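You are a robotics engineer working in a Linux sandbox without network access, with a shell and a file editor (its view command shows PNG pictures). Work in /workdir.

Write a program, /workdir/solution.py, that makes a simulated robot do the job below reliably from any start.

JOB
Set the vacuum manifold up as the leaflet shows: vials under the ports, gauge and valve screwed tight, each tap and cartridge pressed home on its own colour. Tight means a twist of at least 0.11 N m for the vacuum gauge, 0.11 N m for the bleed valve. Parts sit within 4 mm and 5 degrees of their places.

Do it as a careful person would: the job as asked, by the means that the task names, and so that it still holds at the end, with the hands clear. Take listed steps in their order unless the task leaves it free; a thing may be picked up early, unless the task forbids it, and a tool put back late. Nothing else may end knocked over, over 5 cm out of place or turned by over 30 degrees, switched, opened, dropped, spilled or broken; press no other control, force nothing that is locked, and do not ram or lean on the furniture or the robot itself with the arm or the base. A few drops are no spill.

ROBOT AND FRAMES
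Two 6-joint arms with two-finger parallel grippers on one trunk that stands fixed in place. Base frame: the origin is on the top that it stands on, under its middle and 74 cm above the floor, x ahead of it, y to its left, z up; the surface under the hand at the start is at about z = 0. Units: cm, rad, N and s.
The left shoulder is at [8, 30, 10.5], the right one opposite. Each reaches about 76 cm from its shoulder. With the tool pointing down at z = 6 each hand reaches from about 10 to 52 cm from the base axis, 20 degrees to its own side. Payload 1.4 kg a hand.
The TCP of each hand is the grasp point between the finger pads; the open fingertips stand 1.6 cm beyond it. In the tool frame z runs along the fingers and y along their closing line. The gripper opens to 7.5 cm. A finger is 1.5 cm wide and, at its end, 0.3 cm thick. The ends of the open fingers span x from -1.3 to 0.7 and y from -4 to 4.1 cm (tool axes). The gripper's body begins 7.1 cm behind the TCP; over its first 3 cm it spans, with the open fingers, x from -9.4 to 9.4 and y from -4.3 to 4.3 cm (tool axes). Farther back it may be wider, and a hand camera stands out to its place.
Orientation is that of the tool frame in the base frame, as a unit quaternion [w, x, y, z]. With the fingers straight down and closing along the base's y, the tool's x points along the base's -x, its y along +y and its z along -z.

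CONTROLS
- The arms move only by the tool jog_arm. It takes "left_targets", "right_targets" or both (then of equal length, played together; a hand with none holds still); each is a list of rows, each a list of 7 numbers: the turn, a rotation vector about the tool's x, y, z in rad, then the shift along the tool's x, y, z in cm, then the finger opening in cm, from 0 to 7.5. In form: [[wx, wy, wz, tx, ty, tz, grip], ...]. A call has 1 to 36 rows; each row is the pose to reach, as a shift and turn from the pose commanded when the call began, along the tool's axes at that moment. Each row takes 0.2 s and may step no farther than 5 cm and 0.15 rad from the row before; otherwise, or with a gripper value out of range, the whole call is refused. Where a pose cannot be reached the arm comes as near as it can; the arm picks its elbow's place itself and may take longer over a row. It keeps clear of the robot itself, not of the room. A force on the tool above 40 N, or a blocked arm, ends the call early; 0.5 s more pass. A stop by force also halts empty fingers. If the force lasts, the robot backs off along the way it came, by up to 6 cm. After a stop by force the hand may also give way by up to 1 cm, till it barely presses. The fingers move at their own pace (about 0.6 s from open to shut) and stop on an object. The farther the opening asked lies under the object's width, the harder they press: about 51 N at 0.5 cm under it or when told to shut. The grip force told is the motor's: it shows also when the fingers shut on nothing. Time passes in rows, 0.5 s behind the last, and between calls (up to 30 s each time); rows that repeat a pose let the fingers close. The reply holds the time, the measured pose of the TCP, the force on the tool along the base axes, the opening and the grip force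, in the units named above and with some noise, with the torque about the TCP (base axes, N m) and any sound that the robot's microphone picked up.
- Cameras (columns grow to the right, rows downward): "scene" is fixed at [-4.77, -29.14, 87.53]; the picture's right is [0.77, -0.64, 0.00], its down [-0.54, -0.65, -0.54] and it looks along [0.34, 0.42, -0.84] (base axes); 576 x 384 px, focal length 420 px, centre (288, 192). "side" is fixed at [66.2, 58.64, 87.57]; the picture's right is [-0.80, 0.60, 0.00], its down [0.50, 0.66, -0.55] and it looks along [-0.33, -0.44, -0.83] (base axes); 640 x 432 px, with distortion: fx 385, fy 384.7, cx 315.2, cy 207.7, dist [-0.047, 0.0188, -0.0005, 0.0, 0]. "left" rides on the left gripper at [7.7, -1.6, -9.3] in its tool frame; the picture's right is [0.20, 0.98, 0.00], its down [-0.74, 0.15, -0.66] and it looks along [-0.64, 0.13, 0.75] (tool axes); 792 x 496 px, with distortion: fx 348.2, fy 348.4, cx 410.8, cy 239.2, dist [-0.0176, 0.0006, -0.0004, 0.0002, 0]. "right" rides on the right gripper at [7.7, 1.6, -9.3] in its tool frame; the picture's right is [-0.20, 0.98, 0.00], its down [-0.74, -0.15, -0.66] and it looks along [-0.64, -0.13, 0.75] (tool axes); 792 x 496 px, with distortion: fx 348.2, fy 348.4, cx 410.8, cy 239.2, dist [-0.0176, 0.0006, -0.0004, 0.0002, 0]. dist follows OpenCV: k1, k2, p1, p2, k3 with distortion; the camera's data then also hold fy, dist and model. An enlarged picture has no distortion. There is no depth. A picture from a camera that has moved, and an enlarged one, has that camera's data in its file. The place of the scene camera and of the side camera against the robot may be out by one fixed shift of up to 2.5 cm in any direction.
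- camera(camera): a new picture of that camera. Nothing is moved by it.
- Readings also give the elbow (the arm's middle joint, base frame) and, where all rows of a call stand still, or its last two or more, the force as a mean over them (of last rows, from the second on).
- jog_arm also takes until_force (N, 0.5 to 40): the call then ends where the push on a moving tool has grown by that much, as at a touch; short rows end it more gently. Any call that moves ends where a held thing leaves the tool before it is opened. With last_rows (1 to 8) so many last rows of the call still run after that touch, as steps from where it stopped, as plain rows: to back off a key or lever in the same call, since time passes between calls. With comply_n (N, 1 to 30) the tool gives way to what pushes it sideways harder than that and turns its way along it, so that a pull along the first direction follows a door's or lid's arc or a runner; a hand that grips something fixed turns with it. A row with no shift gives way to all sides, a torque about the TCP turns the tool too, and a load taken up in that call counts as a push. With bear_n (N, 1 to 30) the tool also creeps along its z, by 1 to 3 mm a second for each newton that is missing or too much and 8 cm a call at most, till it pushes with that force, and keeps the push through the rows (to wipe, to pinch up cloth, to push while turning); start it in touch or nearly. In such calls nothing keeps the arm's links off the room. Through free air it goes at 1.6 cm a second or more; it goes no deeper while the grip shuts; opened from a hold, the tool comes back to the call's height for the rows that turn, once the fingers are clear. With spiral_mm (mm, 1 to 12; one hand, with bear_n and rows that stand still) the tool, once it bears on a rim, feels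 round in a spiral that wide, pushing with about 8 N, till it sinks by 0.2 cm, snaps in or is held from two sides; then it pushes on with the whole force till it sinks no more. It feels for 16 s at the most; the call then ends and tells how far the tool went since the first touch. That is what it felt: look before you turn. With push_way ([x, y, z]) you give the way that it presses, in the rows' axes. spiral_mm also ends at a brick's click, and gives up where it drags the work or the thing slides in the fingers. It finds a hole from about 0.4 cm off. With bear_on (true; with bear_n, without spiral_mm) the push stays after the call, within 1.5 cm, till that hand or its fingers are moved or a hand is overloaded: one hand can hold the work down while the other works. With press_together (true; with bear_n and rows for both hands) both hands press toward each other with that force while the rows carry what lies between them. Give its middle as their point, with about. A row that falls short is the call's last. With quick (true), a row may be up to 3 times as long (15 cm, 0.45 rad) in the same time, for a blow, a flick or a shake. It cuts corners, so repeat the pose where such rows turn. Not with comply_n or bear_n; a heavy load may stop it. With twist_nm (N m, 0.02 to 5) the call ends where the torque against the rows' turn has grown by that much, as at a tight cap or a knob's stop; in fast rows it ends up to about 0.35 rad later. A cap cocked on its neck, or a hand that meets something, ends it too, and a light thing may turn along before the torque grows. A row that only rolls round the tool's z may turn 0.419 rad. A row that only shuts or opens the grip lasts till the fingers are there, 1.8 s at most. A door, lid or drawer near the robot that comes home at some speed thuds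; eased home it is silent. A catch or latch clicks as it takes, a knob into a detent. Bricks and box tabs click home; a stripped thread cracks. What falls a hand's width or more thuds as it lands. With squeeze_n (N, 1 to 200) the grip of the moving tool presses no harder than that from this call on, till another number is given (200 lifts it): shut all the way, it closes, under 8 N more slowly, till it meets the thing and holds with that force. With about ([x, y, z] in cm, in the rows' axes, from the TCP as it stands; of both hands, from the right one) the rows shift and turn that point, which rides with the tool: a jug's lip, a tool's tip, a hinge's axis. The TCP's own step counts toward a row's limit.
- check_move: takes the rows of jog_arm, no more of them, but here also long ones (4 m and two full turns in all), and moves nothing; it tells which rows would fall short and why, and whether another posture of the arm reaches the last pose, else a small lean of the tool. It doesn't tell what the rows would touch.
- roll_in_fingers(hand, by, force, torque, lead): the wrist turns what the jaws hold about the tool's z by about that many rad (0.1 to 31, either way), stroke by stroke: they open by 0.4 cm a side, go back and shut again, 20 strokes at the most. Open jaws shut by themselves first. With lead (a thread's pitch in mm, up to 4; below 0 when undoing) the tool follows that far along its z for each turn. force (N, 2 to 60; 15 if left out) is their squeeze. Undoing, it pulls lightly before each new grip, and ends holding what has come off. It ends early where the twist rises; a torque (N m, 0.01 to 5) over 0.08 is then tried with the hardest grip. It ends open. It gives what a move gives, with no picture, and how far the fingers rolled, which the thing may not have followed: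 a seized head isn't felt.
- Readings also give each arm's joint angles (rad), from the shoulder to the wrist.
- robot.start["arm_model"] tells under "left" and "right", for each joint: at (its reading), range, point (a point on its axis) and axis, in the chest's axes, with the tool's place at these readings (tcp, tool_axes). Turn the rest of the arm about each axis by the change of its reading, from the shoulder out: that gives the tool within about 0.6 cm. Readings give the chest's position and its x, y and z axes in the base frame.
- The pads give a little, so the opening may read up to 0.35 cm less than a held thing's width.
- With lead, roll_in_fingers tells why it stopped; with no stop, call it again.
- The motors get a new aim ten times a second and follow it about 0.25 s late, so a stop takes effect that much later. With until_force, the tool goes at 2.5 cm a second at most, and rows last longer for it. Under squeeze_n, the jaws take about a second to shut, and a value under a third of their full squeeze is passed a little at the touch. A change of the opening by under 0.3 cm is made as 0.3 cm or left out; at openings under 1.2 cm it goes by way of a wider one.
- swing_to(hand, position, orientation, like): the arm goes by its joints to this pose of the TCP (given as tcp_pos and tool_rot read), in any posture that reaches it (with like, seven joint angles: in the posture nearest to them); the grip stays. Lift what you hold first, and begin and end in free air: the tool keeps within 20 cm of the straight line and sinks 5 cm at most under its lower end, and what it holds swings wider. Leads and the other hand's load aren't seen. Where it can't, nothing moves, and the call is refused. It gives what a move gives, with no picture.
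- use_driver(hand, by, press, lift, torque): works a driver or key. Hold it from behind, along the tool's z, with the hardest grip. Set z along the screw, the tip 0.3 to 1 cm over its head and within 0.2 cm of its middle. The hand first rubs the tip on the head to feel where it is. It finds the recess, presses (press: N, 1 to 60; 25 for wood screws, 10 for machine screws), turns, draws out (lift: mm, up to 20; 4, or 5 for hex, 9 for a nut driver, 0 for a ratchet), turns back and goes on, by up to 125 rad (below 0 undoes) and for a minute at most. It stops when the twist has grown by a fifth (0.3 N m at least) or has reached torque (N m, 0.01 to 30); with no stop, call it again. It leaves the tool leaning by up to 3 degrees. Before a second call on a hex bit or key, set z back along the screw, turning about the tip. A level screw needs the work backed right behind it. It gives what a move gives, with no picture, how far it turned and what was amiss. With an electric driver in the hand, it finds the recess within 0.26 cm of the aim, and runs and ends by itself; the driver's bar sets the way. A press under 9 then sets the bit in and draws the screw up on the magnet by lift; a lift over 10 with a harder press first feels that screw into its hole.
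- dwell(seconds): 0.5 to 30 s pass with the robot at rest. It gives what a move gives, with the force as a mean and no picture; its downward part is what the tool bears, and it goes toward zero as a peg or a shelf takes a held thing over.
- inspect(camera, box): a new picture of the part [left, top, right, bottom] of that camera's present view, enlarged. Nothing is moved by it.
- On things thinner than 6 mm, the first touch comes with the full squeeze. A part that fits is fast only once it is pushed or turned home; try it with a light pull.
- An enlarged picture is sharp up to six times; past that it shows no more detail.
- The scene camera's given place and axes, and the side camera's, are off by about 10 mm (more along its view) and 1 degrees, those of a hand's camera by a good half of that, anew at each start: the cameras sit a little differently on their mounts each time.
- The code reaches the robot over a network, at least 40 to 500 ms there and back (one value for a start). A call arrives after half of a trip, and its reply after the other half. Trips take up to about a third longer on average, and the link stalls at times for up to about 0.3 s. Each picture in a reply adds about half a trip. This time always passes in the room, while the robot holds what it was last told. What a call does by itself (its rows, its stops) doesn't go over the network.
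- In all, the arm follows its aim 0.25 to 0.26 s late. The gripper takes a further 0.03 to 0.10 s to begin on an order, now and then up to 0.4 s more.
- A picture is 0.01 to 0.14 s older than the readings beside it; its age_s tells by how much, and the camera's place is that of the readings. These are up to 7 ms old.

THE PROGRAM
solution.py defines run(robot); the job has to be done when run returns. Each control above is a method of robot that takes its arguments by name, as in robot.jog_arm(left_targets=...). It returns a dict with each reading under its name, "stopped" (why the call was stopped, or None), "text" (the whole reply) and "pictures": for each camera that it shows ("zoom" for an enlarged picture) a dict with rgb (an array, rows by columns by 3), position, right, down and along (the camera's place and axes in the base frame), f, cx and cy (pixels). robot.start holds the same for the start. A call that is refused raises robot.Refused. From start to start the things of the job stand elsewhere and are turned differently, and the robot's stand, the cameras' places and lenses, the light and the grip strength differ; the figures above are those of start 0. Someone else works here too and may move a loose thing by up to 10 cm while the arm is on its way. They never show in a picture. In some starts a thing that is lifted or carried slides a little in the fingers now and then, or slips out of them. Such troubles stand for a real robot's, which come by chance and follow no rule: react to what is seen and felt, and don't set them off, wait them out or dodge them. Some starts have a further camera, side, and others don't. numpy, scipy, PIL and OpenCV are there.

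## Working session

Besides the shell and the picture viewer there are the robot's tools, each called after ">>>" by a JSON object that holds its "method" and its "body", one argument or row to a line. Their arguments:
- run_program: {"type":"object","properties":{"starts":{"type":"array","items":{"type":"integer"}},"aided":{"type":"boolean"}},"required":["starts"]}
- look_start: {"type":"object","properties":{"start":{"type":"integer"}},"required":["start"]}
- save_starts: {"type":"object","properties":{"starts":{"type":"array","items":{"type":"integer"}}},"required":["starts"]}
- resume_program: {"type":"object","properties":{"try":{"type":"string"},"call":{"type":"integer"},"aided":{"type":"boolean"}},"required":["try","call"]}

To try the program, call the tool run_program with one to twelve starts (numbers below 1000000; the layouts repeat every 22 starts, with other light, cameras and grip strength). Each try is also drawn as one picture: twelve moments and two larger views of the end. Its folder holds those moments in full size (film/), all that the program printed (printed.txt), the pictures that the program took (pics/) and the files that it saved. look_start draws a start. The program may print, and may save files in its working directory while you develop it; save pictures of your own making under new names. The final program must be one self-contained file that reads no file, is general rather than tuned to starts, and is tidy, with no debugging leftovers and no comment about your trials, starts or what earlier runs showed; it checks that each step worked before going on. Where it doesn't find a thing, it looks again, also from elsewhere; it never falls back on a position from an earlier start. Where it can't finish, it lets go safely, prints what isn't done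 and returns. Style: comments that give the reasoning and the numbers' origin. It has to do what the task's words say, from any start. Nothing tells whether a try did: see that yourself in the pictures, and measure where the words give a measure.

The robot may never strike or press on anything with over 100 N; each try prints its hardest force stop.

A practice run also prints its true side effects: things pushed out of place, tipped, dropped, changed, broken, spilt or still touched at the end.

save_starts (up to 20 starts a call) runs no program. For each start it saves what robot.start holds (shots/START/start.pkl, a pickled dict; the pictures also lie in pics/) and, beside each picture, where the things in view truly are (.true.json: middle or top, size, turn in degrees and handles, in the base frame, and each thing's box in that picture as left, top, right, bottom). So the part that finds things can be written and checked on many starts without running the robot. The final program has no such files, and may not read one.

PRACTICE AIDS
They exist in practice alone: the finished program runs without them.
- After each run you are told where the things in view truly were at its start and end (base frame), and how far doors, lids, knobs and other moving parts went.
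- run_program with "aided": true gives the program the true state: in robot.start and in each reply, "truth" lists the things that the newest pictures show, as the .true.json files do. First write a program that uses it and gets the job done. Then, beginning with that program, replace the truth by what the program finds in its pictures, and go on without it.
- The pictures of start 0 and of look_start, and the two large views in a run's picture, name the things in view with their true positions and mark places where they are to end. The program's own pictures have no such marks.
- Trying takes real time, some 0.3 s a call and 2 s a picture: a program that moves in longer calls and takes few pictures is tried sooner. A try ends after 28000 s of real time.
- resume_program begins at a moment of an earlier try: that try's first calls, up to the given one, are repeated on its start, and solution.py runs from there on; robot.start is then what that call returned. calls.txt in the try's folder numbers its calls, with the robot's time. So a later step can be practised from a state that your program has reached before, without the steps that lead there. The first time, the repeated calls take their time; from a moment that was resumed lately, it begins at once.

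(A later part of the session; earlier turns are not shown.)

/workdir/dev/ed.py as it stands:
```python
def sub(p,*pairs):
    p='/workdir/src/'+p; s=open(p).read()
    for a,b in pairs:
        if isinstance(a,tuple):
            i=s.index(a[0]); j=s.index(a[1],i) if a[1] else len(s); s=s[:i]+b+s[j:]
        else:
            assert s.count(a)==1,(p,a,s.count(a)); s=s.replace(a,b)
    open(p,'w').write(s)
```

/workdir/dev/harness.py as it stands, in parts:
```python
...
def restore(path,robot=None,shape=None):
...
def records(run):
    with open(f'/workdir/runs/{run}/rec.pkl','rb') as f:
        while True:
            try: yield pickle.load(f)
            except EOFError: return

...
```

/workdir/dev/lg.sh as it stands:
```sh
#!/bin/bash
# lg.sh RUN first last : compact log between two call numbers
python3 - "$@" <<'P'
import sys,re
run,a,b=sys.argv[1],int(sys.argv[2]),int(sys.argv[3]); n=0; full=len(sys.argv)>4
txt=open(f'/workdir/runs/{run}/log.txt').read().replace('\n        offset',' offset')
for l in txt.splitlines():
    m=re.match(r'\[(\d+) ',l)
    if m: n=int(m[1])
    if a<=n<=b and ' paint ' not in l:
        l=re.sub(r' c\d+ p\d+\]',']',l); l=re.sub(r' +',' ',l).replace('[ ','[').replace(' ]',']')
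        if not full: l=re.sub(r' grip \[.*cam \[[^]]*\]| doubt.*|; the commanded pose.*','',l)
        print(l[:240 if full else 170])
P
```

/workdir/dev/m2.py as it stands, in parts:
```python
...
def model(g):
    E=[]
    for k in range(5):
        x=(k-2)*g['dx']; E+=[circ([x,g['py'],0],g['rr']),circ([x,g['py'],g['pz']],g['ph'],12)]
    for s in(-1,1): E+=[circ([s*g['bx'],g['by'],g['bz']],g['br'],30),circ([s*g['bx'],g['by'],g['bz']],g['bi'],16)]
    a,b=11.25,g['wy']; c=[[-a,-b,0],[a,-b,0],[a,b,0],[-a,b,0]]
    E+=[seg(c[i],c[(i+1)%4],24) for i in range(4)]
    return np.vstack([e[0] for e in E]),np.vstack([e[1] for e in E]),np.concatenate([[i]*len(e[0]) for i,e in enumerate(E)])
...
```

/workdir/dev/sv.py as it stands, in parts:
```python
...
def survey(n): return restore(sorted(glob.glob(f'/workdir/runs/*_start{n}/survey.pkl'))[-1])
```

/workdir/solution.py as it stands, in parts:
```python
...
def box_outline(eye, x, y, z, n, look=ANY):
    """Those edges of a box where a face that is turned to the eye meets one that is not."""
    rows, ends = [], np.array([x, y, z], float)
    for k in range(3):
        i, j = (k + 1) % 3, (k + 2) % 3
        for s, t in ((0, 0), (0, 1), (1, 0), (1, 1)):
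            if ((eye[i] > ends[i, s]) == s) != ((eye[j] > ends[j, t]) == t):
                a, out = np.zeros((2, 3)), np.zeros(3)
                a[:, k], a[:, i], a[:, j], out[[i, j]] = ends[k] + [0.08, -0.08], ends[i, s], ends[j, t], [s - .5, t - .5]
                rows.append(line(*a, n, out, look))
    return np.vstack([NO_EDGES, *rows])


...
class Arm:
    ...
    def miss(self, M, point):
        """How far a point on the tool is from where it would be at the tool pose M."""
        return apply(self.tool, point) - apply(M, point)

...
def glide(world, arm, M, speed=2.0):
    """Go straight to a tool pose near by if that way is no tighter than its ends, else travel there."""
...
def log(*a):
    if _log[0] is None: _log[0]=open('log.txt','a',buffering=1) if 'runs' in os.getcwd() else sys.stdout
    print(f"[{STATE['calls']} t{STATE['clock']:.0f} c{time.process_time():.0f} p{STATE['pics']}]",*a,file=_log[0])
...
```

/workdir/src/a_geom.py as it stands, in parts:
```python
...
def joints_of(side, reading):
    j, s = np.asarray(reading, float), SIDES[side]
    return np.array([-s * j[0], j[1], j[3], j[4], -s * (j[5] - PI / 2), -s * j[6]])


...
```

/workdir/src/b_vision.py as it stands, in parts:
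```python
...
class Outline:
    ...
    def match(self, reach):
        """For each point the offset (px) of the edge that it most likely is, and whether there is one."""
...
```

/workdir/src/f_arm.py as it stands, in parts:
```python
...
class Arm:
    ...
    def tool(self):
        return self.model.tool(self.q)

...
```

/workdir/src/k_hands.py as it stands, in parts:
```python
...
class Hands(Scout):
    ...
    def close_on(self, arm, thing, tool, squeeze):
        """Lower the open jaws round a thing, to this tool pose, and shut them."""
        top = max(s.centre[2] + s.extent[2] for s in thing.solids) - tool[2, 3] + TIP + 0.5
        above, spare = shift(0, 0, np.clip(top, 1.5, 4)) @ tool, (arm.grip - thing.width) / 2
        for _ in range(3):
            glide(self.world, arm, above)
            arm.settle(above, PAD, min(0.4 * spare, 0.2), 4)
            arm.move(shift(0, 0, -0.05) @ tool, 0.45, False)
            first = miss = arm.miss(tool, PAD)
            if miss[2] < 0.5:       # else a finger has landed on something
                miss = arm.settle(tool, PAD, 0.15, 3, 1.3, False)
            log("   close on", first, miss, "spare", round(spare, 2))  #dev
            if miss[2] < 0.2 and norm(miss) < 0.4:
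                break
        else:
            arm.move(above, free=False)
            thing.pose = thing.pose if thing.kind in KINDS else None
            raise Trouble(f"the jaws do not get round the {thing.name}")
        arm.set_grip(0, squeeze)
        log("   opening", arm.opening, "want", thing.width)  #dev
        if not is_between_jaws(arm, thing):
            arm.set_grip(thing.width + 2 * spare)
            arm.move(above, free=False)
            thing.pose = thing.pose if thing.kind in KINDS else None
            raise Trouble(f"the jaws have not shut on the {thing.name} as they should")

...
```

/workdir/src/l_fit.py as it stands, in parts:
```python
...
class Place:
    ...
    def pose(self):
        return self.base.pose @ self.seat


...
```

```bash
cd /workdir/dev; cat > t8.py <<'E'
from harness import *
from m_job import *
S=restore('/workdir/runs/016_start65/s400.pkl'); a=S.arms['right']
for c,n,k,o,tag,aims in records('016_start65'):
    if (391<=c<=412 or 451<=c<=463) and 'right_joint angles' in o:
        q=joints_of('right',o['right_joint angles'])
        print(c,n[:4],q.round(2),a.model.tool(q)[:3,3].round(2),np.array(o['right_wrist_force']).round(),np.array(o['right_torque']).round(1),o['right_opening'])
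print(S.leaflet.pose[:2,3],S.holders.pose[:3,3],a.lag.round(3).T)
E
python t8.py; ./lg.sh 016_start65 464 520 | cut -c1-150 | head -14
```

```text
391 jog_ [-0.    1.09  0.72  1.31 -0.51  1.66] [ 57.47 -17.16   3.24] [1. 0. 3.] [-0.1  0.1 -0.1] 2.92
392 jog_ [-0.    1.1   0.76  1.26 -0.51  1.64] [ 57.6  -17.18   1.79] [-0.  2.  2.] [-0.1  0.1 -0.1] 2.92
393 jog_ [-0.    1.1   0.77  1.25 -0.52  1.65] [ 57.66 -17.17   1.67] [3. 0. 4.] [-0.1  0.   0.1] 2.92
394 jog_ [-0.    1.09  0.77  1.25 -0.52  1.66] [ 57.62 -17.18   1.69] [ 6. -1.  5.] [-0.1  0.1  0.1] 2.92
395 jog_ [-0.01  1.09  0.77  1.24 -0.53  1.66] [ 57.68 -17.19   1.73] [ 7. -1.  4.] [-0.1 -0.   0. ] 2.92
396 jog_ [ 0.    1.1   0.71  1.32 -0.51  1.66] [ 57.38 -16.8    2.81] [-12.  -0.  -1.] [ 0.1 -0.1  0.1] 2.92
397 jog_ [ 0.    1.1   0.74  1.27 -0.51  1.65] [ 57.75 -16.82   2.19] [ 5. -0.  2.] [ 0.1  0.1 -0.1] 2.92
398 jog_ [ 0.    1.1   0.7   1.32 -0.51  1.65] [ 57.54 -16.96   3.03] [-2.  1. -3.] [-0.1 -0.  -0.1] 2.92
399 jog_ [ 0.    1.1   0.75  1.26 -0.52  1.65] [ 57.68 -17.     2.12] [ 7. -0.  2.] [-0.1  0.1 -0.1] 2.92
400 jog_ [-0.    1.1   0.67  1.34 -0.52  1.65] [ 57.58 -17.1    3.65] [-6.  1. -3.] [-0.  -0.1  0. ] 2.92
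401 jog_ [-0.    1.12  0.56  1.44 -0.52  1.66] [ 57.52 -17.09   5.78] [-10.   2.  -2.] [ 0.  -0.1  0. ] 2.92
402 jog_ [ 0.16  0.82  0.8   1.2  -0.44 -1.11] [ 56.48 -17.06   9.55] [ 4. -1.  1.] [ 0.1  0.  -0.1] 2.3
403 jog_ [ 0.18  0.79  0.86  1.15 -0.43 -1.31] [ 57.27 -16.67   9.8 ] [13.  0.  4.] [ 0.   0.1 -0. ] 2.3
405 jog_ [ 0.22  0.78  1.14  0.88 -0.29 -1.26] [ 57.26 -16.7    3.26] [6. 0. 3.] [0. 0. 0.] 2.3
406 jog_ [ 0.22  0.78  1.18  0.83 -0.29 -1.26] [ 57.39 -16.63   2.42] [ 2. -1.  3.] [0.  0.1 0.1] 2.3
407 jog_ [ 0.22  0.78  1.13  0.88 -0.29 -1.27] [ 57.37 -16.53   3.43] [-6. -2. -3.] [-0.  -0.1 -0.1] 2.3
408 jog_ [ 0.22  0.78  1.13  0.89 -0.29 -1.26] [ 56.95 -16.75   3.23] [2. 0. 1.] [ 0.1 -0.1  0.1] 2.3
409 jog_ [ 0.22  0.78  1.13  0.88 -0.28 -1.26] [ 57.15 -16.79   3.31] [5. 1. 2.] [0.  0.1 0. ] 2.3
410 jog_ [ 0.22  0.78  1.17  0.83 -0.29 -1.27] [ 57.34 -16.66   2.45] [1. 0. 4.] [-0.   0.1 -0.1] 2.3
411 jog_ [ 0.22  0.78  1.13  0.88 -0.29 -1.27] [ 57.26 -16.92   3.29] [-7. -1. -3.] [ 0.  -0.1  0.1] 2.3
412 jog_ [ 0.22  0.78  1.16  0.84 -0.28 -1.26] [ 57.53 -17.04   2.69] [1. 0. 4.] [0.  0.1 0.1] 2.3
451 jog_ [ 0.11  0.75  1.3   0.7  -0.64 -1.35] [ 57.42 -16.83   2.11] [-0.  1.  4.] [-0.1  0.1 -0.1] 1.64
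452 jog_ [ 0.1   0.75  1.27  0.74 -0.64 -1.36] [ 57.34 -17.13   2.73] [-2.  1. -3.] [ 0.  -0.1 -0.1] 1.64
453 jog_ [ 0.1   0.75  1.26  0.76 -0.64 -1.35] [ 57.37 -17.17   3.02] [-1.  2. -4.] [ 0.1 -0.1  0.1] 1.64
454 jog_ [ 0.1   0.75  1.26  0.76 -0.64 -1.35] [ 57.37 -17.31   3.02] [-1.  1. -5.] [ 0.1 -0.1  0.1] 1.64
455 jog_ [ 0.1   0.74  1.26  0.76 -0.65 -1.36] [ 57.4  -17.13   3.35] [ 2.  1. -3.] [-0.1  0.  -0.1] 1.64
456 jog_ [ 0.1   0.74  1.29  0.7  -0.64 -1.35] [ 57.75 -16.97   2.76] [-1. -0.  3.] [0.  0.1 0.1] 1.64
457 jog_ [ 0.11  0.74  1.25  0.75 -0.64 -1.34] [ 57.59 -16.87   3.53] [-4. -1. -2.] [ 0.1 -0.1  0.1] 1.64
458 jog_ [ 0.11  0.74  1.25  0.77 -0.65 -1.35] [ 57.16 -16.72   3.45] [-6.  0. -4.] [-0.  -0.  -0.1] 1.64
459 jog_ [ 0.11  0.74  1.24  0.77 -0.64 -1.35] [ 57.42 -16.76   3.72] [-6. -0. -3.] [0.1 0.2 0. ] 1.64
460 jog_ [ 0.11  0.74  1.24  0.76 -0.64 -1.35] [ 57.71 -16.72   3.78] [-3. -0. -0.] [ 0.   0.1 -0. ] 1.64
461 swin [ 0.11  0.74  1.24  0.76 -0.64 -1.35] [ 57.72 -16.72   3.83] [ 2. -0. -0.] [0.1 0.  0. ] 1.64
462 jog_ [ 0.11  0.74  1.26  0.76 -0.64 -1.35] [ 57.28 -16.78   3.27] [ 6. -1.  0.] [ 0.  0. -0.] 1.64
463 jog_ [ 0.11  0.74  1.29  0.7  -0.64 -1.34] [ 57.67 -16.73   2.64] [ 1. -2.  3.] [0.  0.  0.1] 1.64
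[55.88 11.64] [ 39.49 -16.29   0.  ] [[ 0.01  0.01  0.01  0.01  0.01  0.01]
 [ 0.   -0.   -0.02  0.01 -0.   -0.01]
 [ 0.    0.01  0.    0.01  0.    0.  ]]
[464 t1058] TROUBLE the jaws do not get round the blue tap
[464 t1058] PLAN blue tap 11.9
[467 t1069] take blue tap right slant 105 width 1.12 open 1.6 askew 0 score 0.83 106 moved [0.14 -0.03 -0.01] at [57.76 -15.42 0.7]
[478 t1081] close on [0.2 -0.05 0.5] [0.14 -0.07 0.25] spare 0.25
[488 t1092] close on [-0.15 0.09 0.33] [-0.11 0.04 0.25] spare 0.25
[498 t1103] close on [0.1 -0.12 0.09] [0.13 -0.11 0.12] spare 0.25
[499 t1104] opening 0.94 want 1.12
[501 t1106] in hand 0.75 88 [-0. 4.7 0.2 0.1 0. 0.08] opening 0.94
[501 t1106] stage blue tap 8 cost 3.0 [41.5 -0.29 0.59] slope 0.0
[504 t1115] in hand 0.76 88 [-0.1 0.8 0.3 0.02 0. -0.03] opening 0.94
[507 t1121] TROUBLE no grip on the vial 5
[516 t1150] parts [('vial 5', None)] 2
```

```bash
cd /workdir; grep -n "cannot reach there" -B3 runs/016_start56/log.txt | grep -v paint | cut -c1-170 | head -24; grep -c . runs/016_start56/log.txt; grep "SET" runs/016_start56/log.txt | cut -c1-60 | tr '\n' ' '
```

```text
252-[570 t1227 c181 p156]    peck 1 start [ 0.57  0.41 -0.37] left [ 0.12 -0.45  0.21] force [-2.5  5.2  8.2]
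253-[572 t1227 c181 p158]    measure part [0.85 0.76] cover [0.66 0.61] grip [-1.4   5.7   0.2  -0.27 -0.02  0.06] base [-0.1   0.1   0.1   0.07  0.   -0.2 ] cam [ 0.1  -
254-        offset [ 0.26 -0.26  0.48] tilt [-4.7 -3.1] yaw -148.5
255:[572 t1227 c181 p158] TROUBLE the left arm cannot reach there
--
273-[610 t1298 c183 p167]    peck 2 start [ 0.02  0.03 -0.14] left [ 0.12 -0.49  0.37] force [0.8 0.2 5.7]
274-[612 t1298 c184 p169]    measure part [0.85 0.52] cover [0.5 0.5] grip [ 0.4  22.2   0.2  -1.    0.04  0.08] base [-0.   -0.    0.   -0.14  0.1   0.03] cam [ 0.1   0.
275-        offset [-0.17  0.11  0.48] tilt [ 11.1 -16.4] yaw -59.2
276:[612 t1298 c184 p169] TROUBLE the left arm cannot reach there
--
285-[632 t1354 c185 p172]    post right  588 77 worth 1.09 far 29 up 0.31
286-[634 t1354 c185 p174]    measure part [0.9 0.7] cover [0.58 0.36] grip [ 0.1  29.5   0.1  -1.22  0.01  0.26] base [-0.2  -0.   -0.2   0.02  0.01  0.  ] cam [-0.1   0.
287-        offset [-0.65  1.11  2.5 ] tilt [ 14.1 -24.6] yaw -61.6
288:[634 t1354 c185 p174] TROUBLE the left arm cannot reach there
--
297-[653 t1400 c187 p177]    post right  616 88 worth 0.86 far 37 up 0.37
298-[655 t1400 c187 p179]    measure part [0.83 0.81] cover [0.53 0.52] grip [-0.3  27.1   0.   -1.14  0.02  0.12] base [ 0.    0.1  -0.2   0.09  0.11 -0.01] cam [ 0.2   
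299-        offset [0.72 0.69 2.31] tilt [-20.9 -16. ] yaw -142.6
300:[655 t1400 c187 p179] TROUBLE the left arm cannot reach there
--
309-[673 t1455 c188 p182]    post right  595 91 worth 1.15 far 28 up 0.29
310-[675 t1455 c189 p184]    measure part [0.92 0.69] cover [0.61 0.58] grip [ 0.   29.   -0.1  -1.22  0.01  0.29] base [-0.1  -0.    0.   -0.02 -0.07  0.01] cam [ 0.    
311-        offset [-0.27  1.25  2.46] tilt [  4.2 -27.2] yaw -82.0
312:[675 t1455 c189 p184] TROUBLE the left arm cannot reach there
353
[152 t402 c51 p59] SET rack [226 t518 c167 p78] SET vial 1 [254 t602 c168 p85] SET vial 2 [285 t655 c169 p92] SET vial 3 [313 t706 c170 p99] SET vial 4 [342 t757 c172 p106] SET vial 5 [382 t844 c174 p117] SET cover [488 t1057 c176 p139] SET gauge 
```

```bash
cd /workdir/src; cat > /tmp/e1.py <<'E'
import sys; sys.path.insert(0,'/workdir/dev')
from ed import sub
sub('k_hands.py',("""        for _ in range(3):
            glide(self.world, arm, above)""","""        for k in range(3):
            glide(self.world, arm, above)"""),
("""            if miss[2] < 0.5:       # else a finger has landed on something
""","""            if miss[2] < 0.5 + 0.4 * k:     # else a finger has landed on something, or, if so again, the joints stick
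"""))
E
python /tmp/e1.py; cd ../dev; python r2.py 11 | tail -1; python build.py; cp ../solution.py /tmp/clean.py; wc /tmp/clean.py; python -m pyflakes /tmp/clean.py 2>&1 | head; python -c "
import sys; sys.path.insert(0,'/tmp'); import clean; print('ok')"; grep -n "log(\|STATE\|trace(" /tmp/clean.py | head; python build.py dev; cp ../solution.py ../old/b017.py; rm -rf ../old/src017; cp -r ../src ../old/src017; df -h /workdir | tail -1; free -m | head -2
```

```text
[574 t955 c28 p175] END []
twice: set() lines 3468
  3468  24457 184195 /tmp/clean.py
python3.13: No module named pyflakes
ok
286:    logs = cv2.log(cv2.transform(cv2.GaussianBlur(smooth, (0, 0), 1.1), np.c_[np.diag(picture.balance), [8] * 3]))
527:    return np.geomspace(max(first, last), last, 2 + int(np.log(max(first / last, 1)) / 0.4))
1833:    grey = np.log(picture.at(uv)[..., 0] + 10)
2986:                strokes.append((np.log(angle + 0.01) - 1.2 * grips.slants[k] - grips.costs[k] - tried, angle, arm, grip))
twice: set() lines 3560
/dev/vda        252G   14G   68G  17% /
               total        used        free      shared  buff/cache   available
Mem:            3984         437        2770          13        1017        3547
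```

>>> {"method": "run_program", "body": {
  "starts": [67,68,69,70,71,72,73,74,75,76,77]
}}

```text
start 67: the program ran to its end; ended at 2289 s after 1014 calls; force stops 0; side effects: none; picture: runs/017_start67/film.png
truly, at the start (base frame, cm): manifold tank middle [31.1, 18.9, 5.0], turned -90.0 degrees; manifold tube rack middle [47.3, 60.2, 4.4], turned 102.0 degrees; manifold cover middle [24.4, 44.3, 3.1], turned 143.0 degrees; collection vial middle [21.7, 27.2, 3.8], turned -12.0 degrees; collection vial middle [24.7, -7.6, 3.8], turned -90.0 degrees; collection vial middle [36.4, -4.9, 3.8], turned -70.0 degrees; collection vial middle [42.4, 20.5, 3.8], turned 99.0 degrees; collection vial middle [13.3, 9.7, 3.8], turned 89.0 degrees; red manifold tap middle [42.7, -11.0, 0.5], turned 143.0 degrees; red cartridge middle [35.9, -14.7, 0.9], turned -96.0 degrees; yellow manifold tap middle [44.1, -4.9, 0.5], turned 32.0 degrees; yellow cartridge middle [52.6, 9.3, 0.9], turned 137.0 degrees; green manifold tap middle [23.4, -21.7, 0.5], turned -63.0 degrees; green cartridge middle [24.7, -0.5, 0.9], turned 71.0 degrees; blue manifold tap middle [15.2, 15.2, 0.5], turned 120.0 degrees; blue cartridge middle [52.5, 4.9, 0.9], turned -180.0 degrees
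truly, at the end (base frame, cm): manifold tank middle [30.7, 18.9, 5.0], turned -92.0 degrees; manifold tube rack middle [30.9, 20.2, 5.1], turned -93.0 degrees; manifold cover middle [30.9, 20.2, 11.1], turned -92.0 degrees; collection vial middle [28.8, 24.1, 4.9], turned -38.0 degrees; collection vial middle [28.5, 20.4, 4.9], turned -66.0 degrees; collection vial middle [28.4, 16.6, 4.9], turned -46.0 degrees; collection vial middle [28.3, 12.6, 4.9], turned 161.0 degrees; collection vial middle [29.0, 28.0, 4.9], turned 111.0 degrees; red manifold tap middle [29.1, 27.9, 13.2], turned 102.0 degrees; red cartridge middle [28.8, 27.9, 17.9], turned 152.0 degrees; yellow manifold tap middle [28.6, 24.4, 13.2], turned -173.0 degrees; yellow cartridge middle [28.7, 24.1, 17.9], turned 166.0 degrees; green manifold tap middle [28.4, 20.6, 13.2], turned -157.0 degrees; green cartridge middle [28.5, 20.3, 17.9], turned -157.0 degrees; blue manifold tap middle [28.3, 16.8, 13.2], turned -166.0 degrees; blue cartridge middle [28.4, 16.5, 17.9], turned -167.0 degrees
The manifold is set up.

start 68: the simulator could not run this start; take another

start 69: the simulator could not run this start; take another

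start 70: the program ran to its end; ended at 1988 s after 1020 calls; force stops 0; side effects: none; picture: runs/017_start70/film.png
truly, at the start (base frame, cm): manifold tank middle [31.0, 18.7, 5.0], turned -90.0 degrees; manifold tube rack middle [46.4, 55.4, 4.4], turned -85.0 degrees; manifold cover middle [23.0, 53.0, 3.1], turned 29.0 degrees; collection vial middle [13.3, 9.2, 3.8], turned -49.0 degrees; collection vial middle [54.4, 6.1, 3.8], turned 44.0 degrees; collection vial middle [20.9, -10.8, 3.8], turned -143.0 degrees; collection vial middle [41.5, 11.0, 3.8], turned 47.0 degrees; collection vial middle [17.4, -6.9, 3.8], turned -87.0 degrees; red manifold tap middle [56.1, -18.0, 0.5], turned -17.0 degrees; red cartridge middle [36.2, 0.8, 0.9], turned -85.0 degrees; yellow manifold tap middle [42.7, 23.8, 0.5], turned 1.0 degrees; yellow cartridge middle [34.7, -24.9, 0.9], turned 124.0 degrees; green manifold tap middle [8.7, -15.7, 0.5], turned 162.0 degrees; green cartridge middle [53.5, 17.3, 0.9], turned -12.0 degrees; blue manifold tap middle [21.2, 20.0, 0.5], turned 95.0 degrees; blue cartridge middle [26.3, -10.2, 0.9], turned -93.0 degrees
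truly, at the end (base frame, cm): manifold tank middle [31.1, 18.7, 5.0], turned -90.0 degrees; manifold tube rack middle [31.2, 20.1, 5.1], turned -90.0 degrees; manifold cover middle [31.1, 20.2, 11.1], turned -90.0 degrees; collection vial middle [28.8, 12.4, 4.9], turned -32.0 degrees; collection vial middle [28.9, 23.9, 4.9], turned 67.0 degrees; collection vial middle [28.9, 27.8, 4.9], turned -29.0 degrees; collection vial middle [28.9, 16.3, 4.9], turned 112.0 degrees; collection vial middle [28.7, 20.1, 4.9], turned 30.0 degrees; red manifold tap middle [28.4, 27.9, 13.2], turned -110.0 degrees; red cartridge middle [28.7, 27.8, 17.9], turned 170.0 degrees; yellow manifold tap middle [28.6, 24.3, 13.2], turned -164.0 degrees; yellow cartridge middle [28.7, 24.0, 17.9], turned 124.0 degrees; green manifold tap middle [28.8, 20.5, 13.2], turned 163.0 degrees; green cartridge middle [28.7, 20.2, 17.9], turned -147.0 degrees; blue manifold tap middle [28.7, 16.8, 13.2], turned -174.0 degrees; blue cartridge middle [28.7, 16.4, 17.9], turned -162.0 degrees
The manifold is set up.

start 71: the program ran to its end; ended at 2388 s after 1229 calls; force stops 0; side effects: none; picture: runs/017_start71/film.png
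truly, at the start (base frame, cm): manifold tank middle [24.1, 10.4, 5.0], turned 34.0 degrees; manifold tube rack middle [52.8, 46.7, 4.4], turned 65.0 degrees; manifold cover middle [27.9, 39.8, 3.1], turned -13.0 degrees; collection vial middle [25.5, -17.3, 3.8], turned -123.0 degrees; collection vial middle [44.8, -20.0, 2.7], turned -109.0 degrees; collection vial middle [62.6, -22.4, 3.8], turned 123.0 degrees; collection vial middle [32.5, -32.9, 3.8], turned 62.0 degrees; collection vial middle [15.3, -11.4, 3.8], turned -86.0 degrees; red manifold tap middle [34.8, -15.7, 0.5], turned -154.0 degrees; red cartridge middle [50.2, 10.3, 0.9], turned 70.0 degrees; yellow manifold tap middle [45.0, -24.8, 0.7], turned 121.0 degrees; yellow cartridge middle [40.7, -2.5, 0.9], turned 131.0 degrees; green manifold tap middle [36.6, -35.5, 0.5], turned -145.0 degrees; green cartridge middle [53.9, -24.0, 0.9], turned 83.0 degrees; blue manifold tap middle [20.3, -15.6, 0.5], turned 154.0 degrees; blue cartridge middle [47.8, -33.1, 0.9], turned 129.0 degrees
truly, at the end (base frame, cm): manifold tank middle [24.2, 9.9, 5.0], turned 34.0 degrees; manifold tube rack middle [23.4, 9.1, 5.1], turned 34.0 degrees; manifold cover middle [23.1, 9.0, 11.1], turned 34.0 degrees; collection vial middle [24.7, 7.0, 4.9], turned -103.0 degrees; collection vial middle [31.2, 11.3, 4.9], turned -131.0 degrees; collection vial middle [21.6, 4.9, 4.9], turned -112.0 degrees; collection vial middle [28.0, 9.2, 4.9], turned 164.0 degrees; collection vial middle [18.5, 2.9, 4.9], turned -14.0 degrees; red manifold tap middle [17.8, 2.6, 13.2], turned -58.0 degrees; red cartridge middle [18.1, 2.8, 17.9], turned -56.0 degrees; yellow manifold tap middle [21.1, 4.6, 13.2], turned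 -41.0 degrees; yellow cartridge middle [21.3, 4.9, 17.9], turned -54.0 degrees; green manifold tap middle [24.1, 6.9, 13.2], turned -69.0 degrees; green cartridge middle [24.4, 7.0, 17.9], turned -51.0 degrees; blue manifold tap middle [27.3, 9.1, 13.2], turned -86.0 degrees; blue cartridge middle [27.6, 9.1, 17.9], turned -58.0 degrees
The manifold is set up.

start 72: the simulator could not run this start; take another

start 73: the program ran to its end; ended at 2251 s after 1042 calls; force stops 0; side effects: none; picture: runs/017_start73/film.png
truly, at the start (base frame, cm): manifold tank middle [27.3, 13.8, 5.0], turned 157.0 degrees; manifold tube rack middle [45.3, 33.9, 4.4], turned -162.0 degrees; manifold cover middle [18.8, 42.6, 3.1], turned -96.0 degrees; collection vial middle [35.4, -18.6, 3.8], turned -40.0 degrees; collection vial middle [58.8, -17.6, 3.8], turned 160.0 degrees; collection vial middle [31.1, -34.9, 3.8], turned 30.0 degrees; collection vial middle [51.0, -32.3, 3.8], turned -128.0 degrees; collection vial middle [14.4, -20.7, 3.8], turned -29.0 degrees; red manifold tap middle [44.5, -24.6, 0.5], turned -58.0 degrees; red cartridge middle [52.0, 15.7, 0.9], turned -102.0 degrees; yellow manifold tap middle [38.8, -33.8, 0.5], turned -30.0 degrees; yellow cartridge middle [33.7, -25.7, 0.9], turned -87.0 degrees; green manifold tap middle [44.0, -0.1, 0.5], turned 115.0 degrees; green cartridge middle [20.9, -4.9, 0.9], turned -82.0 degrees; blue manifold tap middle [49.4, 11.0, 0.5], turned 4.0 degrees; blue cartridge middle [34.5, -10.9, 0.9], turned -83.0 degrees
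truly, at the end (base frame, cm): manifold tank middle [27.3, 15.8, 5.0], turned 163.0 degrees; manifold tube rack middle [28.6, 15.4, 5.1], turned 163.0 degrees; manifold cover middle [28.6, 15.4, 11.1], turned 163.0 degrees; collection vial middle [22.0, 20.0, 4.9], turned -57.0 degrees; collection vial middle [33.0, 16.7, 4.9], turned -143.0 degrees; collection vial middle [29.2, 17.9, 4.9], turned 98.0 degrees; collection vial middle [36.6, 15.6, 4.9], turned -6.0 degrees; collection vial middle [25.6, 18.9, 4.9], turned 70.0 degrees; red manifold tap middle [36.3, 15.3, 13.2], turned -54.0 degrees; red cartridge middle [36.5, 15.5, 17.9], turned 46.0 degrees; yellow manifold tap middle [33.2, 16.4, 13.2], turned 58.0 degrees; yellow cartridge middle [33.0, 16.6, 17.9], turned 88.0 degrees; green manifold tap middle [29.6, 17.6, 13.2], turned 71.0 degrees; green cartridge middle [29.3, 17.7, 17.9], turned 104.0 degrees; blue manifold tap middle [26.0, 18.7, 13.2], turned 73.0 degrees; blue cartridge middle [25.6, 18.8, 17.9], turned 102.0 degrees
The manifold is set up.

start 74: the program ran to its end; ended at 2541 s after 1042 calls; force stops 0; side effects: none; picture: runs/017_start74/film.png
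truly, at the start (base frame, cm): manifold tank middle [31.0, 18.7, 5.0], turned -90.0 degrees; manifold tube rack middle [42.0, 46.4, 4.4], turned 82.0 degrees; manifold cover middle [22.0, 50.0, 3.1], turned -54.0 degrees; collection vial middle [20.1, -17.5, 3.8], turned -166.0 degrees; collection vial middle [39.8, 27.9, 3.8], turned -26.0 degrees; collection vial middle [39.4, -30.7, 3.8], turned -153.0 degrees; collection vial middle [43.2, -8.3, 3.8], turned 57.0 degrees; collection vial middle [57.7, -21.5, 3.8], turned -137.0 degrees; red manifold tap middle [21.7, -10.2, 0.5], turned 30.0 degrees; red cartridge middle [47.6, 31.8, 0.9], turned 168.0 degrees; yellow manifold tap middle [26.4, 0.9, 0.5], turned 65.0 degrees; yellow cartridge middle [55.8, -8.1, 0.9], turned 70.0 degrees; green manifold tap middle [52.4, 10.1, 0.5], turned -66.0 degrees; green cartridge middle [45.9, -24.6, 0.9], turned -63.0 degrees; blue manifold tap middle [45.8, 9.4, 0.5], turned 50.0 degrees; blue cartridge middle [34.9, -10.0, 0.9], turned 65.0 degrees
truly, at the end (base frame, cm): manifold tank middle [31.0, 18.0, 5.0], turned -89.0 degrees; manifold tube rack middle [31.0, 19.3, 5.1], turned -90.0 degrees; manifold cover middle [30.9, 19.4, 11.1], turned -89.0 degrees; collection vial middle [28.7, 27.0, 4.9], turned -47.0 degrees; collection vial middle [28.7, 19.4, 4.9], turned -14.0 degrees; collection vial middle [28.5, 11.8, 4.9], turned -159.0 degrees; collection vial middle [28.7, 23.1, 4.9], turned 38.0 degrees; red manifold tap middle [28.3, 27.3, 13.2], turned -149.0 degrees; red cartridge middle [28.5, 27.0, 17.9], turned 134.0 degrees; yellow manifold tap middle [28.4, 23.5, 13.2], turned -168.0 degrees; yellow cartridge middle [28.5, 23.2, 17.9], turned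 116.0 degrees; green manifold tap middle [28.5, 19.7, 13.2], turned -175.0 degrees; green cartridge middle [28.5, 19.4, 17.9], turned -159.0 degrees; blue manifold tap middle [28.5, 15.9, 13.2], turned -177.0 degrees; blue cartridge middle [28.5, 15.6, 17.9], turned -56.0 degrees; purple manifold tap middle [28.2, 11.7, 13.2], turned -76.0 degrees
The manifold is set up.

start 75: the program ran to its end; ended at 2091 s after 1020 calls; force stops 0; side effects: none; picture: runs/017_start75/film.png
truly, at the start (base frame, cm): manifold tank middle [31.0, 13.7, 5.0], turned -90.0 degrees; manifold tube rack middle [51.4, 54.1, 4.4], turned -63.0 degrees; manifold cover middle [32.2, 44.5, 3.1], turned 87.0 degrees; collection vial middle [56.0, -13.9, 3.8], turned -152.0 degrees; collection vial middle [13.7, -9.7, 3.8], turned -61.0 degrees; collection vial middle [58.2, -19.1, 3.8], turned -151.0 degrees; collection vial middle [33.7, -31.6, 3.8], turned 107.0 degrees; collection vial middle [33.5, -8.6, 3.8], turned -29.0 degrees; red manifold tap middle [16.4, 15.3, 0.5], turned -14.0 degrees; red cartridge middle [20.7, -28.2, 0.9], turned -86.0 degrees; yellow manifold tap middle [33.7, -12.2, 0.5], turned -177.0 degrees; yellow cartridge middle [36.1, -4.0, 0.9], turned -82.0 degrees; green manifold tap middle [44.9, -6.7, 0.5], turned -63.0 degrees; green cartridge middle [21.3, -18.4, 0.9], turned -88.0 degrees; blue manifold tap middle [43.1, -26.1, 0.5], turned -137.0 degrees; blue cartridge middle [41.3, 16.7, 0.9], turned -116.0 degrees
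truly, at the end (base frame, cm): manifold tank middle [31.0, 13.6, 5.0], turned -90.0 degrees; manifold tube rack middle [31.0, 15.0, 5.1], turned -90.0 degrees; manifold cover middle [31.0, 14.9, 11.1], turned -90.0 degrees; collection vial middle [28.6, 18.6, 4.9], turned -21.0 degrees; collection vial middle [28.5, 11.2, 4.9], turned 36.0 degrees; collection vial middle [28.5, 22.5, 4.9], turned -118.0 degrees; collection vial middle [28.6, 14.9, 4.9], turned -119.0 degrees; collection vial middle [28.6, 7.3, 4.9], turned 22.0 degrees; red manifold tap middle [29.0, 22.6, 13.2], turned 93.0 degrees; red cartridge middle [28.6, 22.5, 17.9], turned -156.0 degrees; yellow manifold tap middle [28.6, 19.1, 13.2], turned -174.0 degrees; yellow cartridge middle [28.7, 18.7, 17.9], turned -164.0 degrees; green manifold tap middle [28.6, 15.3, 13.2], turned -174.0 degrees; green cartridge middle [28.7, 15.0, 18.0], turned -169.0 degrees; blue manifold tap middle [28.6, 11.5, 13.2], turned 180.0 degrees; blue cartridge middle [28.6, 11.1, 17.9], turned -161.0 degrees
The manifold is set up.

start 76: the program ran to its end; ended at 2282 s after 1047 calls; force stops 0; side effects: none; picture: runs/017_start76/film.png
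truly, at the start (base frame, cm): manifold tank middle [26.1, 15.4, 5.0], turned 3.0 degrees; manifold tube rack middle [59.7, 48.1, 4.4], turned -3.0 degrees; manifold cover middle [27.4, 52.8, 3.1], turned 143.0 degrees; collection vial middle [20.1, 33.9, 3.8], turned -149.0 degrees; collection vial middle [20.8, -18.8, 3.8], turned 107.0 degrees; collection vial middle [54.3, -11.1, 3.8], turned 174.0 degrees; collection vial middle [52.9, 5.7, 3.8], turned 174.0 degrees; collection vial middle [35.8, -21.3, 3.8], turned 177.0 degrees; red manifold tap middle [17.7, -7.0, 0.5], turned 60.0 degrees; red cartridge middle [36.9, 25.5, 0.9], turned 13.0 degrees; yellow manifold tap middle [46.5, 29.1, 0.5], turned -13.0 degrees; yellow cartridge middle [56.9, -25.4, 0.9], turned -116.0 degrees; green manifold tap middle [42.9, -11.8, 0.5], turned -177.0 degrees; green cartridge middle [26.5, -3.8, 0.9], turned -104.0 degrees; blue manifold tap middle [34.2, -1.3, 0.5], turned -138.0 degrees; blue cartridge middle [12.7, 2.8, 0.9], turned -138.0 degrees
truly, at the end (base frame, cm): manifold tank middle [32.8, 14.3, 5.0], turned 3.0 degrees; manifold tube rack middle [31.6, 14.4, 5.1], turned 3.0 degrees; manifold cover middle [31.4, 14.3, 11.1], turned 2.0 degrees; collection vial middle [27.8, 11.9, 4.9], turned -175.0 degrees; collection vial middle [24.2, 11.6, 4.9], turned 76.0 degrees; collection vial middle [31.7, 12.1, 4.9], turned -129.0 degrees; collection vial middle [39.4, 12.4, 4.9], turned 111.0 degrees; collection vial middle [35.6, 12.1, 4.9], turned 155.0 degrees; red manifold tap middle [23.6, 11.4, 13.2], turned -58.0 degrees; red cartridge middle [23.9, 11.6, 17.9], turned -176.0 degrees; yellow manifold tap middle [27.3, 11.6, 13.2], turned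 -71.0 degrees; yellow cartridge middle [27.7, 11.7, 17.9], turned 97.0 degrees; green manifold tap middle [31.1, 11.8, 13.2], turned -77.0 degrees; green cartridge middle [31.5, 11.9, 17.9], turned 83.0 degrees; blue manifold tap middle [35.1, 12.3, 13.2], turned -154.0 degrees; blue cartridge middle [35.3, 12.0, 17.9], turned -59.0 degrees
Not done: purple cartridge

start 77: the program ran to its end; ended at 2326 s after 1150 calls; force stops 1, the hardest at 40 N; side effects: none; picture: runs/017_start77/film.png
truly, at the start (base frame, cm): manifold tank middle [20.5, 22.4, 5.0], turned 93.0 degrees; manifold tube rack middle [44.3, 49.1, 4.4], turned -90.0 degrees; manifold cover middle [14.5, 50.9, 3.1], turned 164.0 degrees; collection vial middle [34.9, -17.9, 3.8], turned -77.0 degrees; collection vial middle [39.3, 5.0, 3.8], turned -12.0 degrees; collection vial middle [63.0, -11.4, 3.8], turned -122.0 degrees; collection vial middle [33.6, -29.2, 3.8], turned 7.0 degrees; collection vial middle [52.4, 18.2, 3.8], turned -116.0 degrees; red manifold tap middle [43.8, -14.2, 0.5], turned -106.0 degrees; red cartridge middle [42.4, 21.5, 0.9], turned 74.0 degrees; yellow manifold tap middle [30.7, -23.4, 0.5], turned 179.0 degrees; yellow cartridge middle [26.2, -11.4, 0.9], turned 54.0 degrees; green manifold tap middle [59.0, -27.0, 0.5], turned -60.0 degrees; green cartridge middle [38.1, 13.6, 0.9], turned -6.0 degrees; blue manifold tap middle [43.5, 9.1, 0.5], turned 97.0 degrees; blue cartridge middle [43.0, -24.8, 0.9], turned -46.0 degrees
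truly, at the end (base frame, cm): manifold tank middle [24.2, 22.5, 5.0], turned 93.0 degrees; manifold tube rack middle [24.3, 21.4, 5.1], turned 94.0 degrees; manifold cover middle [24.3, 21.4, 11.1], turned 93.0 degrees; collection vial middle [27.1, 17.7, 4.9], turned -50.0 degrees; collection vial middle [26.6, 25.3, 4.9], turned 9.0 degrees; collection vial middle [26.8, 21.7, 4.9], turned -53.0 degrees; collection vial middle [27.2, 14.1, 4.9], turned 153.0 degrees; collection vial middle [26.3, 29.1, 4.9], turned -25.0 degrees; red manifold tap middle [26.8, 13.8, 13.2], turned -71.0 degrees; red cartridge middle [27.1, 13.9, 17.9], turned -173.0 degrees; yellow manifold tap middle [26.6, 17.7, 13.2], turned -82.0 degrees; yellow cartridge middle [26.9, 17.7, 17.9], turned -169.0 degrees; green manifold tap middle [26.4, 21.4, 13.2], turned -71.0 degrees; green cartridge middle [26.7, 21.5, 17.9], turned -169.0 degrees; blue manifold tap middle [26.8, 25.4, 13.2], turned 97.0 degrees; blue cartridge middle [26.5, 25.3, 17.9], turned -143.0 degrees
The manifold is set up.
```

```bash
cd /workdir; for n in 67 68 69 70 71 72 73 74 75 76 77; do echo "== $n: $(tail -1 runs/017_start$n/log.txt | cut -c1-60) :: $(grep -h TROUBLE runs/017_start$n/log.txt | cut -d']' -f2- | cut -c10-75 | sort | uniq -c | sort -rn | awk '{$1=$1};1' | tr '\n' ';' | cut -c1-520)"; done; dmesg 2>/dev/null | tail -5; ls runs/017_start68 | grep -v "^s[0-9]"; cat runs/017_start68/printed.txt | tail -5
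```

```text
== 67: [1014 t2289 c497 p247] END [] :: 1 the left arm stopped: stopped in row 3 (left hand): the held thing;1 the jaws have not shut on the blue tap as they should;1 the jaws do not get round the yellow cartridge;
== 68: [381 t905 c457 p110] stage valve 13 cost 3.0 [34.3  11.67  1 :: 
== 69: [304 t902 c601 p111] big rack 0.18 457 (array([ 46.21, -45.4 :: 3 the rack is not where it was seen;2 the rack does not sit in its place;1 the manifold was not found;1 the manifold is not where it was seen;1 the jaws have not shut on the rack as they should;
== 70: [1020 t1988 c492 p265] END [] :: 2 the jaws have not shut on the blue tap as they should;1 the purple tap does not go in;1 the left arm stopped: short by 1.1 cm and 0.017 rad;1 the left arm stopped: short by 0.4 cm and 0.0 rad;1 the jaws do not get round the red tap;1 the blue tap is not where it was seen;
== 71: [1229 t2388 c513 p322] END [] :: 3 the purple tap does not go in;1 the right arm stopped: stopped in row 1 (right hand): the held thi;1 the purple cartridge is not where it was seen;1 the left arm stopped: stopped in row 5 (left hand): the held thing;1 the left arm stopped: stopped in row 4 (left hand): the held thing;1 the jaws have not shut on the purple tap as they should;
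== 72:         offset [0.01 0.02 0.21] tilt [0.2 0.3] yaw 1.4 :: 
== 73: [1042 t2251 c491 p274] END [] :: 1 the yellow tap is not where it was seen;1 the right arm cannot reach there;1 the left arm cannot reach there;
== 74: [1042 t2541 c514 p272] END [] :: 1 the jaws have not shut on the red tap as they should;1 the jaws do not get round the valve;1 the jaws do not get round the purple cartridge;1 the cover does not go in;
== 75: [1020 t2091 c496 p294] END [] :: 2 the manifold was not found;2 the manifold is not where it was seen;1 the blue tap does not go in;
== 76: [1047 t2282 c479 p292] END ['purple cartridge'] :: 12 no grip on the purple cartridge;1 the manifold is not where it was seen;1 the jaws do not get round the yellow cartridge;
== 77: [1150 t2326 c473 p285] END [] :: 1 the valve is not where it was seen;1 the right arm stopped: stopped in row 10 (right hand): the force o;1 the jaws have not shut on the valve as they should;1 the jaws do not get round the red cartridge;
log.txt
pics
printed.txt
rec.pkl
solution.py
survey.pkl
trace.pkl
```

```bash
cd /workdir; python3 - <<'E'
import re,glob,os,time
for f in sorted(glob.glob('runs/017_*/log.txt')):
    L=[(int(m[1]),int(m[2]),int(m[3]),l) for l in open(f) if (m:=re.match(r'\[(\d+) t(\d+) c(\d+)',l))]
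    J=sorted(((b[2]-a[2],b[0],b[1],b[3].split(']')[1][:22].strip()) for a,b in zip(L,L[1:])),reverse=True)[:3]
    d=os.path.dirname(f)
    print(f[9:16],J,time.strftime('%H:%M',time.gmtime(os.path.getmtime(d+'/survey.pkl'))),time.strftime('%H:%M',time.gmtime(os.path.getmtime(f))))
E
ls -l --time-style=+%H:%M runs/017_start70/s[0-9]*.pkl | awk '{print $6,$7}' | sed 's#runs/017_start70/##;s/.pkl//' | sort | awk 'NR%3==1' | tr '\n' ' '; grep -n "class Picture" -A75 src/b_vision.py | grep -v '"""' | cut -c1-150; grep -n "picture" src/d_calib.py | cut -c1-150
```

```text
start67 [(121, 376, 904, 'measure part [1.'), (103, 381, 981, 'take valve left slant'), (63, 378, 946, 'PLAN valve 8.6')] 22:48 01:10
start68 [(229, 381, 905, 'stage valve 13 cost 3'), (39, 367, 784, 'measure part [1.'), (34, 361, 741, 'measure part [0.99')] 22:49 00:17
start69 [(380, 304, 902, 'big rack 0.18 457 (ar'), (110, 295, 830, 'big rack 0.18 457 (ar'), (25, 60, 184, "parts [('vial 5', 0.4")] 22:50 00:17
start70 [(98, 408, 880, 'PLAN valve 2.2'), (90, 414, 958, 'close on [-0.03  0'), (67, 412, 923, 'take valve left slant')] 22:48 01:02
start71 [(136, 387, 863, 'strokes left 2.6 1'), (101, 392, 938, 'measure part [0.99'), (44, 390, 938, 'post right  357 28')] 22:50 01:18
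start72 [(240, 353, 945, 'measure part [1.'), (57, 344, 876, 'measure part [0.99'), (51, 333, 797, 'measure part [0.99')] 22:49 00:13
start73 [(99, 399, 991, 'stage valve 34 cost 4'), (84, 389, 892, 'PLAN valve 7.7'), (43, 392, 932, 'take valve left slant')] 22:49 01:11
start74 [(128, 341, 917, 'measure part [0.67'), (97, 344, 973, 'in hand 0.66 232 ['), (57, 327, 763, 'big rack 0.49 1094 (a')] 22:50 01:18
start75 [(160, 358, 916, 'measure part [0.81'), (84, 344, 827, 'measure part [0.93'), (26, 321, 683, 'in hand 0.92 118 [')] 22:49 01:05
start76 [(155, 414, 888, 'measure part [0.97'), (51, 420, 975, 'stroke 5 slip 0.26'), (41, 381, 717, 'measure part [0.99')] 22:49 01:08
start77 [(116, 424, 989, 'measure part [0.99'), (107, 412, 913, 'measure part [0.99'), (39, 400, 838, 'measure part [0.98')] 22:49 01:09
00:18 s417 00:28 s545 00:32 s594 00:36 s660 00:38 s681 00:42 s754 00:44 s790 00:45 s808 00:48 s845 00:51 s881 00:54 s929 00:57 s958 00:59 s990 22:48 s83 22:51 s131 22:54 s187 22:57 s232 23:00 s271 23:04 s313 23:41 s408 24:class Picture:
26-
27-    def __init__(self, data, balance=None):
28-        self.rgb = data["rgb"]
29-        self.f, self.fy = data["f"], data.get("fy", data["f"])
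30-        self.centre = np.array([data["cx"], data["cy"]])
31-        self.dist = np.array(data.get("dist", np.zeros(5)), float)
32-        self.given = self.pose = trued(pose(np.array([data["right"], data["down"], data["along"]]).T, data["position"]))
33-        self.size = np.array(self.rgb.shape[1::-1])
34-        self.balance = self.grey_balance() if balance is None else balance
35-        self.side = self.q = self.opening = None
36-
37-    def grey_balance(self):
39-        px = self.rgb[::6, ::6].reshape(-1, 3).astype(float)
40-        grey = (px.min(1) > 0.6 * px.max(1)) & (px.max(1) < 250) & (px.mean(1) > np.percentile(px.mean(1), 40))
41-        middle = np.median(px[grey], 0) if grey.sum() > 50 else np.ones(3)
42-        return (middle.mean() / middle).astype(np.float32)
43-
44-    @property
45-    def image(self):
46-        return channels(self).astype(np.float32) / 32
47-
48-    def at(self, uv):
49-        return sample(channels(self), uv).astype(np.float32) / 32
50-
51-    def pixels(self, P):
53-        z = np.maximum(P[..., 2], 0.3)
54-        x, y = np.clip(P[..., 0] / z, -3, 3), np.clip(P[..., 1] / z, -3, 3)
55-        k1, k2, p1, p2, _ = self.dist
56-        r = x * x + y * y
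57-        g = 1 + r * (k1 + k2 * r)
58-        return np.stack([self.f * (x * g + 2 * p1 * x * y + p2 * (r + 2 * x * x)),
59-                         self.fy * (y * g + p1 * (r + 2 * y * y) + 2 * p2 * x * y)], -1) + self.centre
60-
61-    def project(self, P):
62-        return self.pixels((np.asarray(P, float) - self.pose[:3, 3]) @ self.pose[:3, :3])
63-
64-    def inside(self, uv, border=3):
65-        return ((uv > border) & (uv < self.size - 1 - border)).all(-1)
66-
67-    def rays(self, uv):
68-        K = np.array([[self.f, 0, self.centre[0]], [0, self.fy, self.centre[1]], [0, 0, 1]])
69-        xy = cv2.undistortPoints(np.asarray(uv, float).reshape(-1, 1, 2), K, self.dist)[:, 0]
70-        return unit(np.c_[xy, np.ones(len(xy))] @ self.pose[:3, :3].T)
71-
72-    def on_level(self, uv, z):
73-        d = self.rays(uv)
74-        return self.pose[:3, 3] + d * ((z - self.pose[2, 3]) / np.minimum(d[:, 2], -0.02))[:, None]
75-
76-
77-@functools.lru_cache(maxsize=32)
78-def channels(picture):
80-    smooth = cv2.GaussianBlur(picture.rgb.astype(np.float32), (0, 0), 0.7)
81-    # Glass is about 4 % greener than what lies behind it. The logarithm makes that the same in the shade.
82-    logs = cv2.log(cv2.transform(cv2.GaussianBlur(smooth, (0, 0), 1.1), np.c_[np.diag(picture.balance), [8] * 3]))
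83-    green = np.clip(cv2.transform(logs, np.float32([[-0.6, 1, -0.4]])), -0.05, 0.12) * 700
84-    return (cv2.merge([cv2.transform(smooth, OPPONENT * picture.balance), green]) * 32).astype(np.int16)
85-
86-
87-def sample(image, uv):
89-    return cv2.remap(image, np.ascontiguousarray(uv, np.float32), None, cv2.INTER_LINEAR,
90-                     borderMode=cv2.BORDER_REPLICATE)
91-
92-
93-class Solid:
95-
96-    def __init__(self, M, half, planes, is_round):
97-        self.M, self.half, self.planes, self.is_round = M, np.asarray(half, float), planes, is_round
98-        self.centre, self.radius = M[:3, 3], norm(self.half[is_round:])
99-        self.normals = planes[:, :3] @ M[:3, :3].T
10:# The hand cameras as the pictures' data place them on the tool.
97:    def add(self, picture, mark, result):
98:        """result: the fit of the mark's shape to that picture alone."""
99:        seen = inv(picture.pose) @ result.pose
100:        A = adjoint(inv(self.arms[picture.side].mount @ seen))
103:        self.sightings[picture.side].append((picture.q, mark, seen, weight))
107:    def add_fingers(self, picture, result):
108:        self.finger_sightings[picture.side].append((inv(picture.pose) @ result.pose, result.info))
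162:    def update(self, picture):
163:        """Give a hand's picture the camera pose that the present calibration tells."""
164:        picture.pose = self.arms[picture.side].camera(picture.q)
165:        return picture
```

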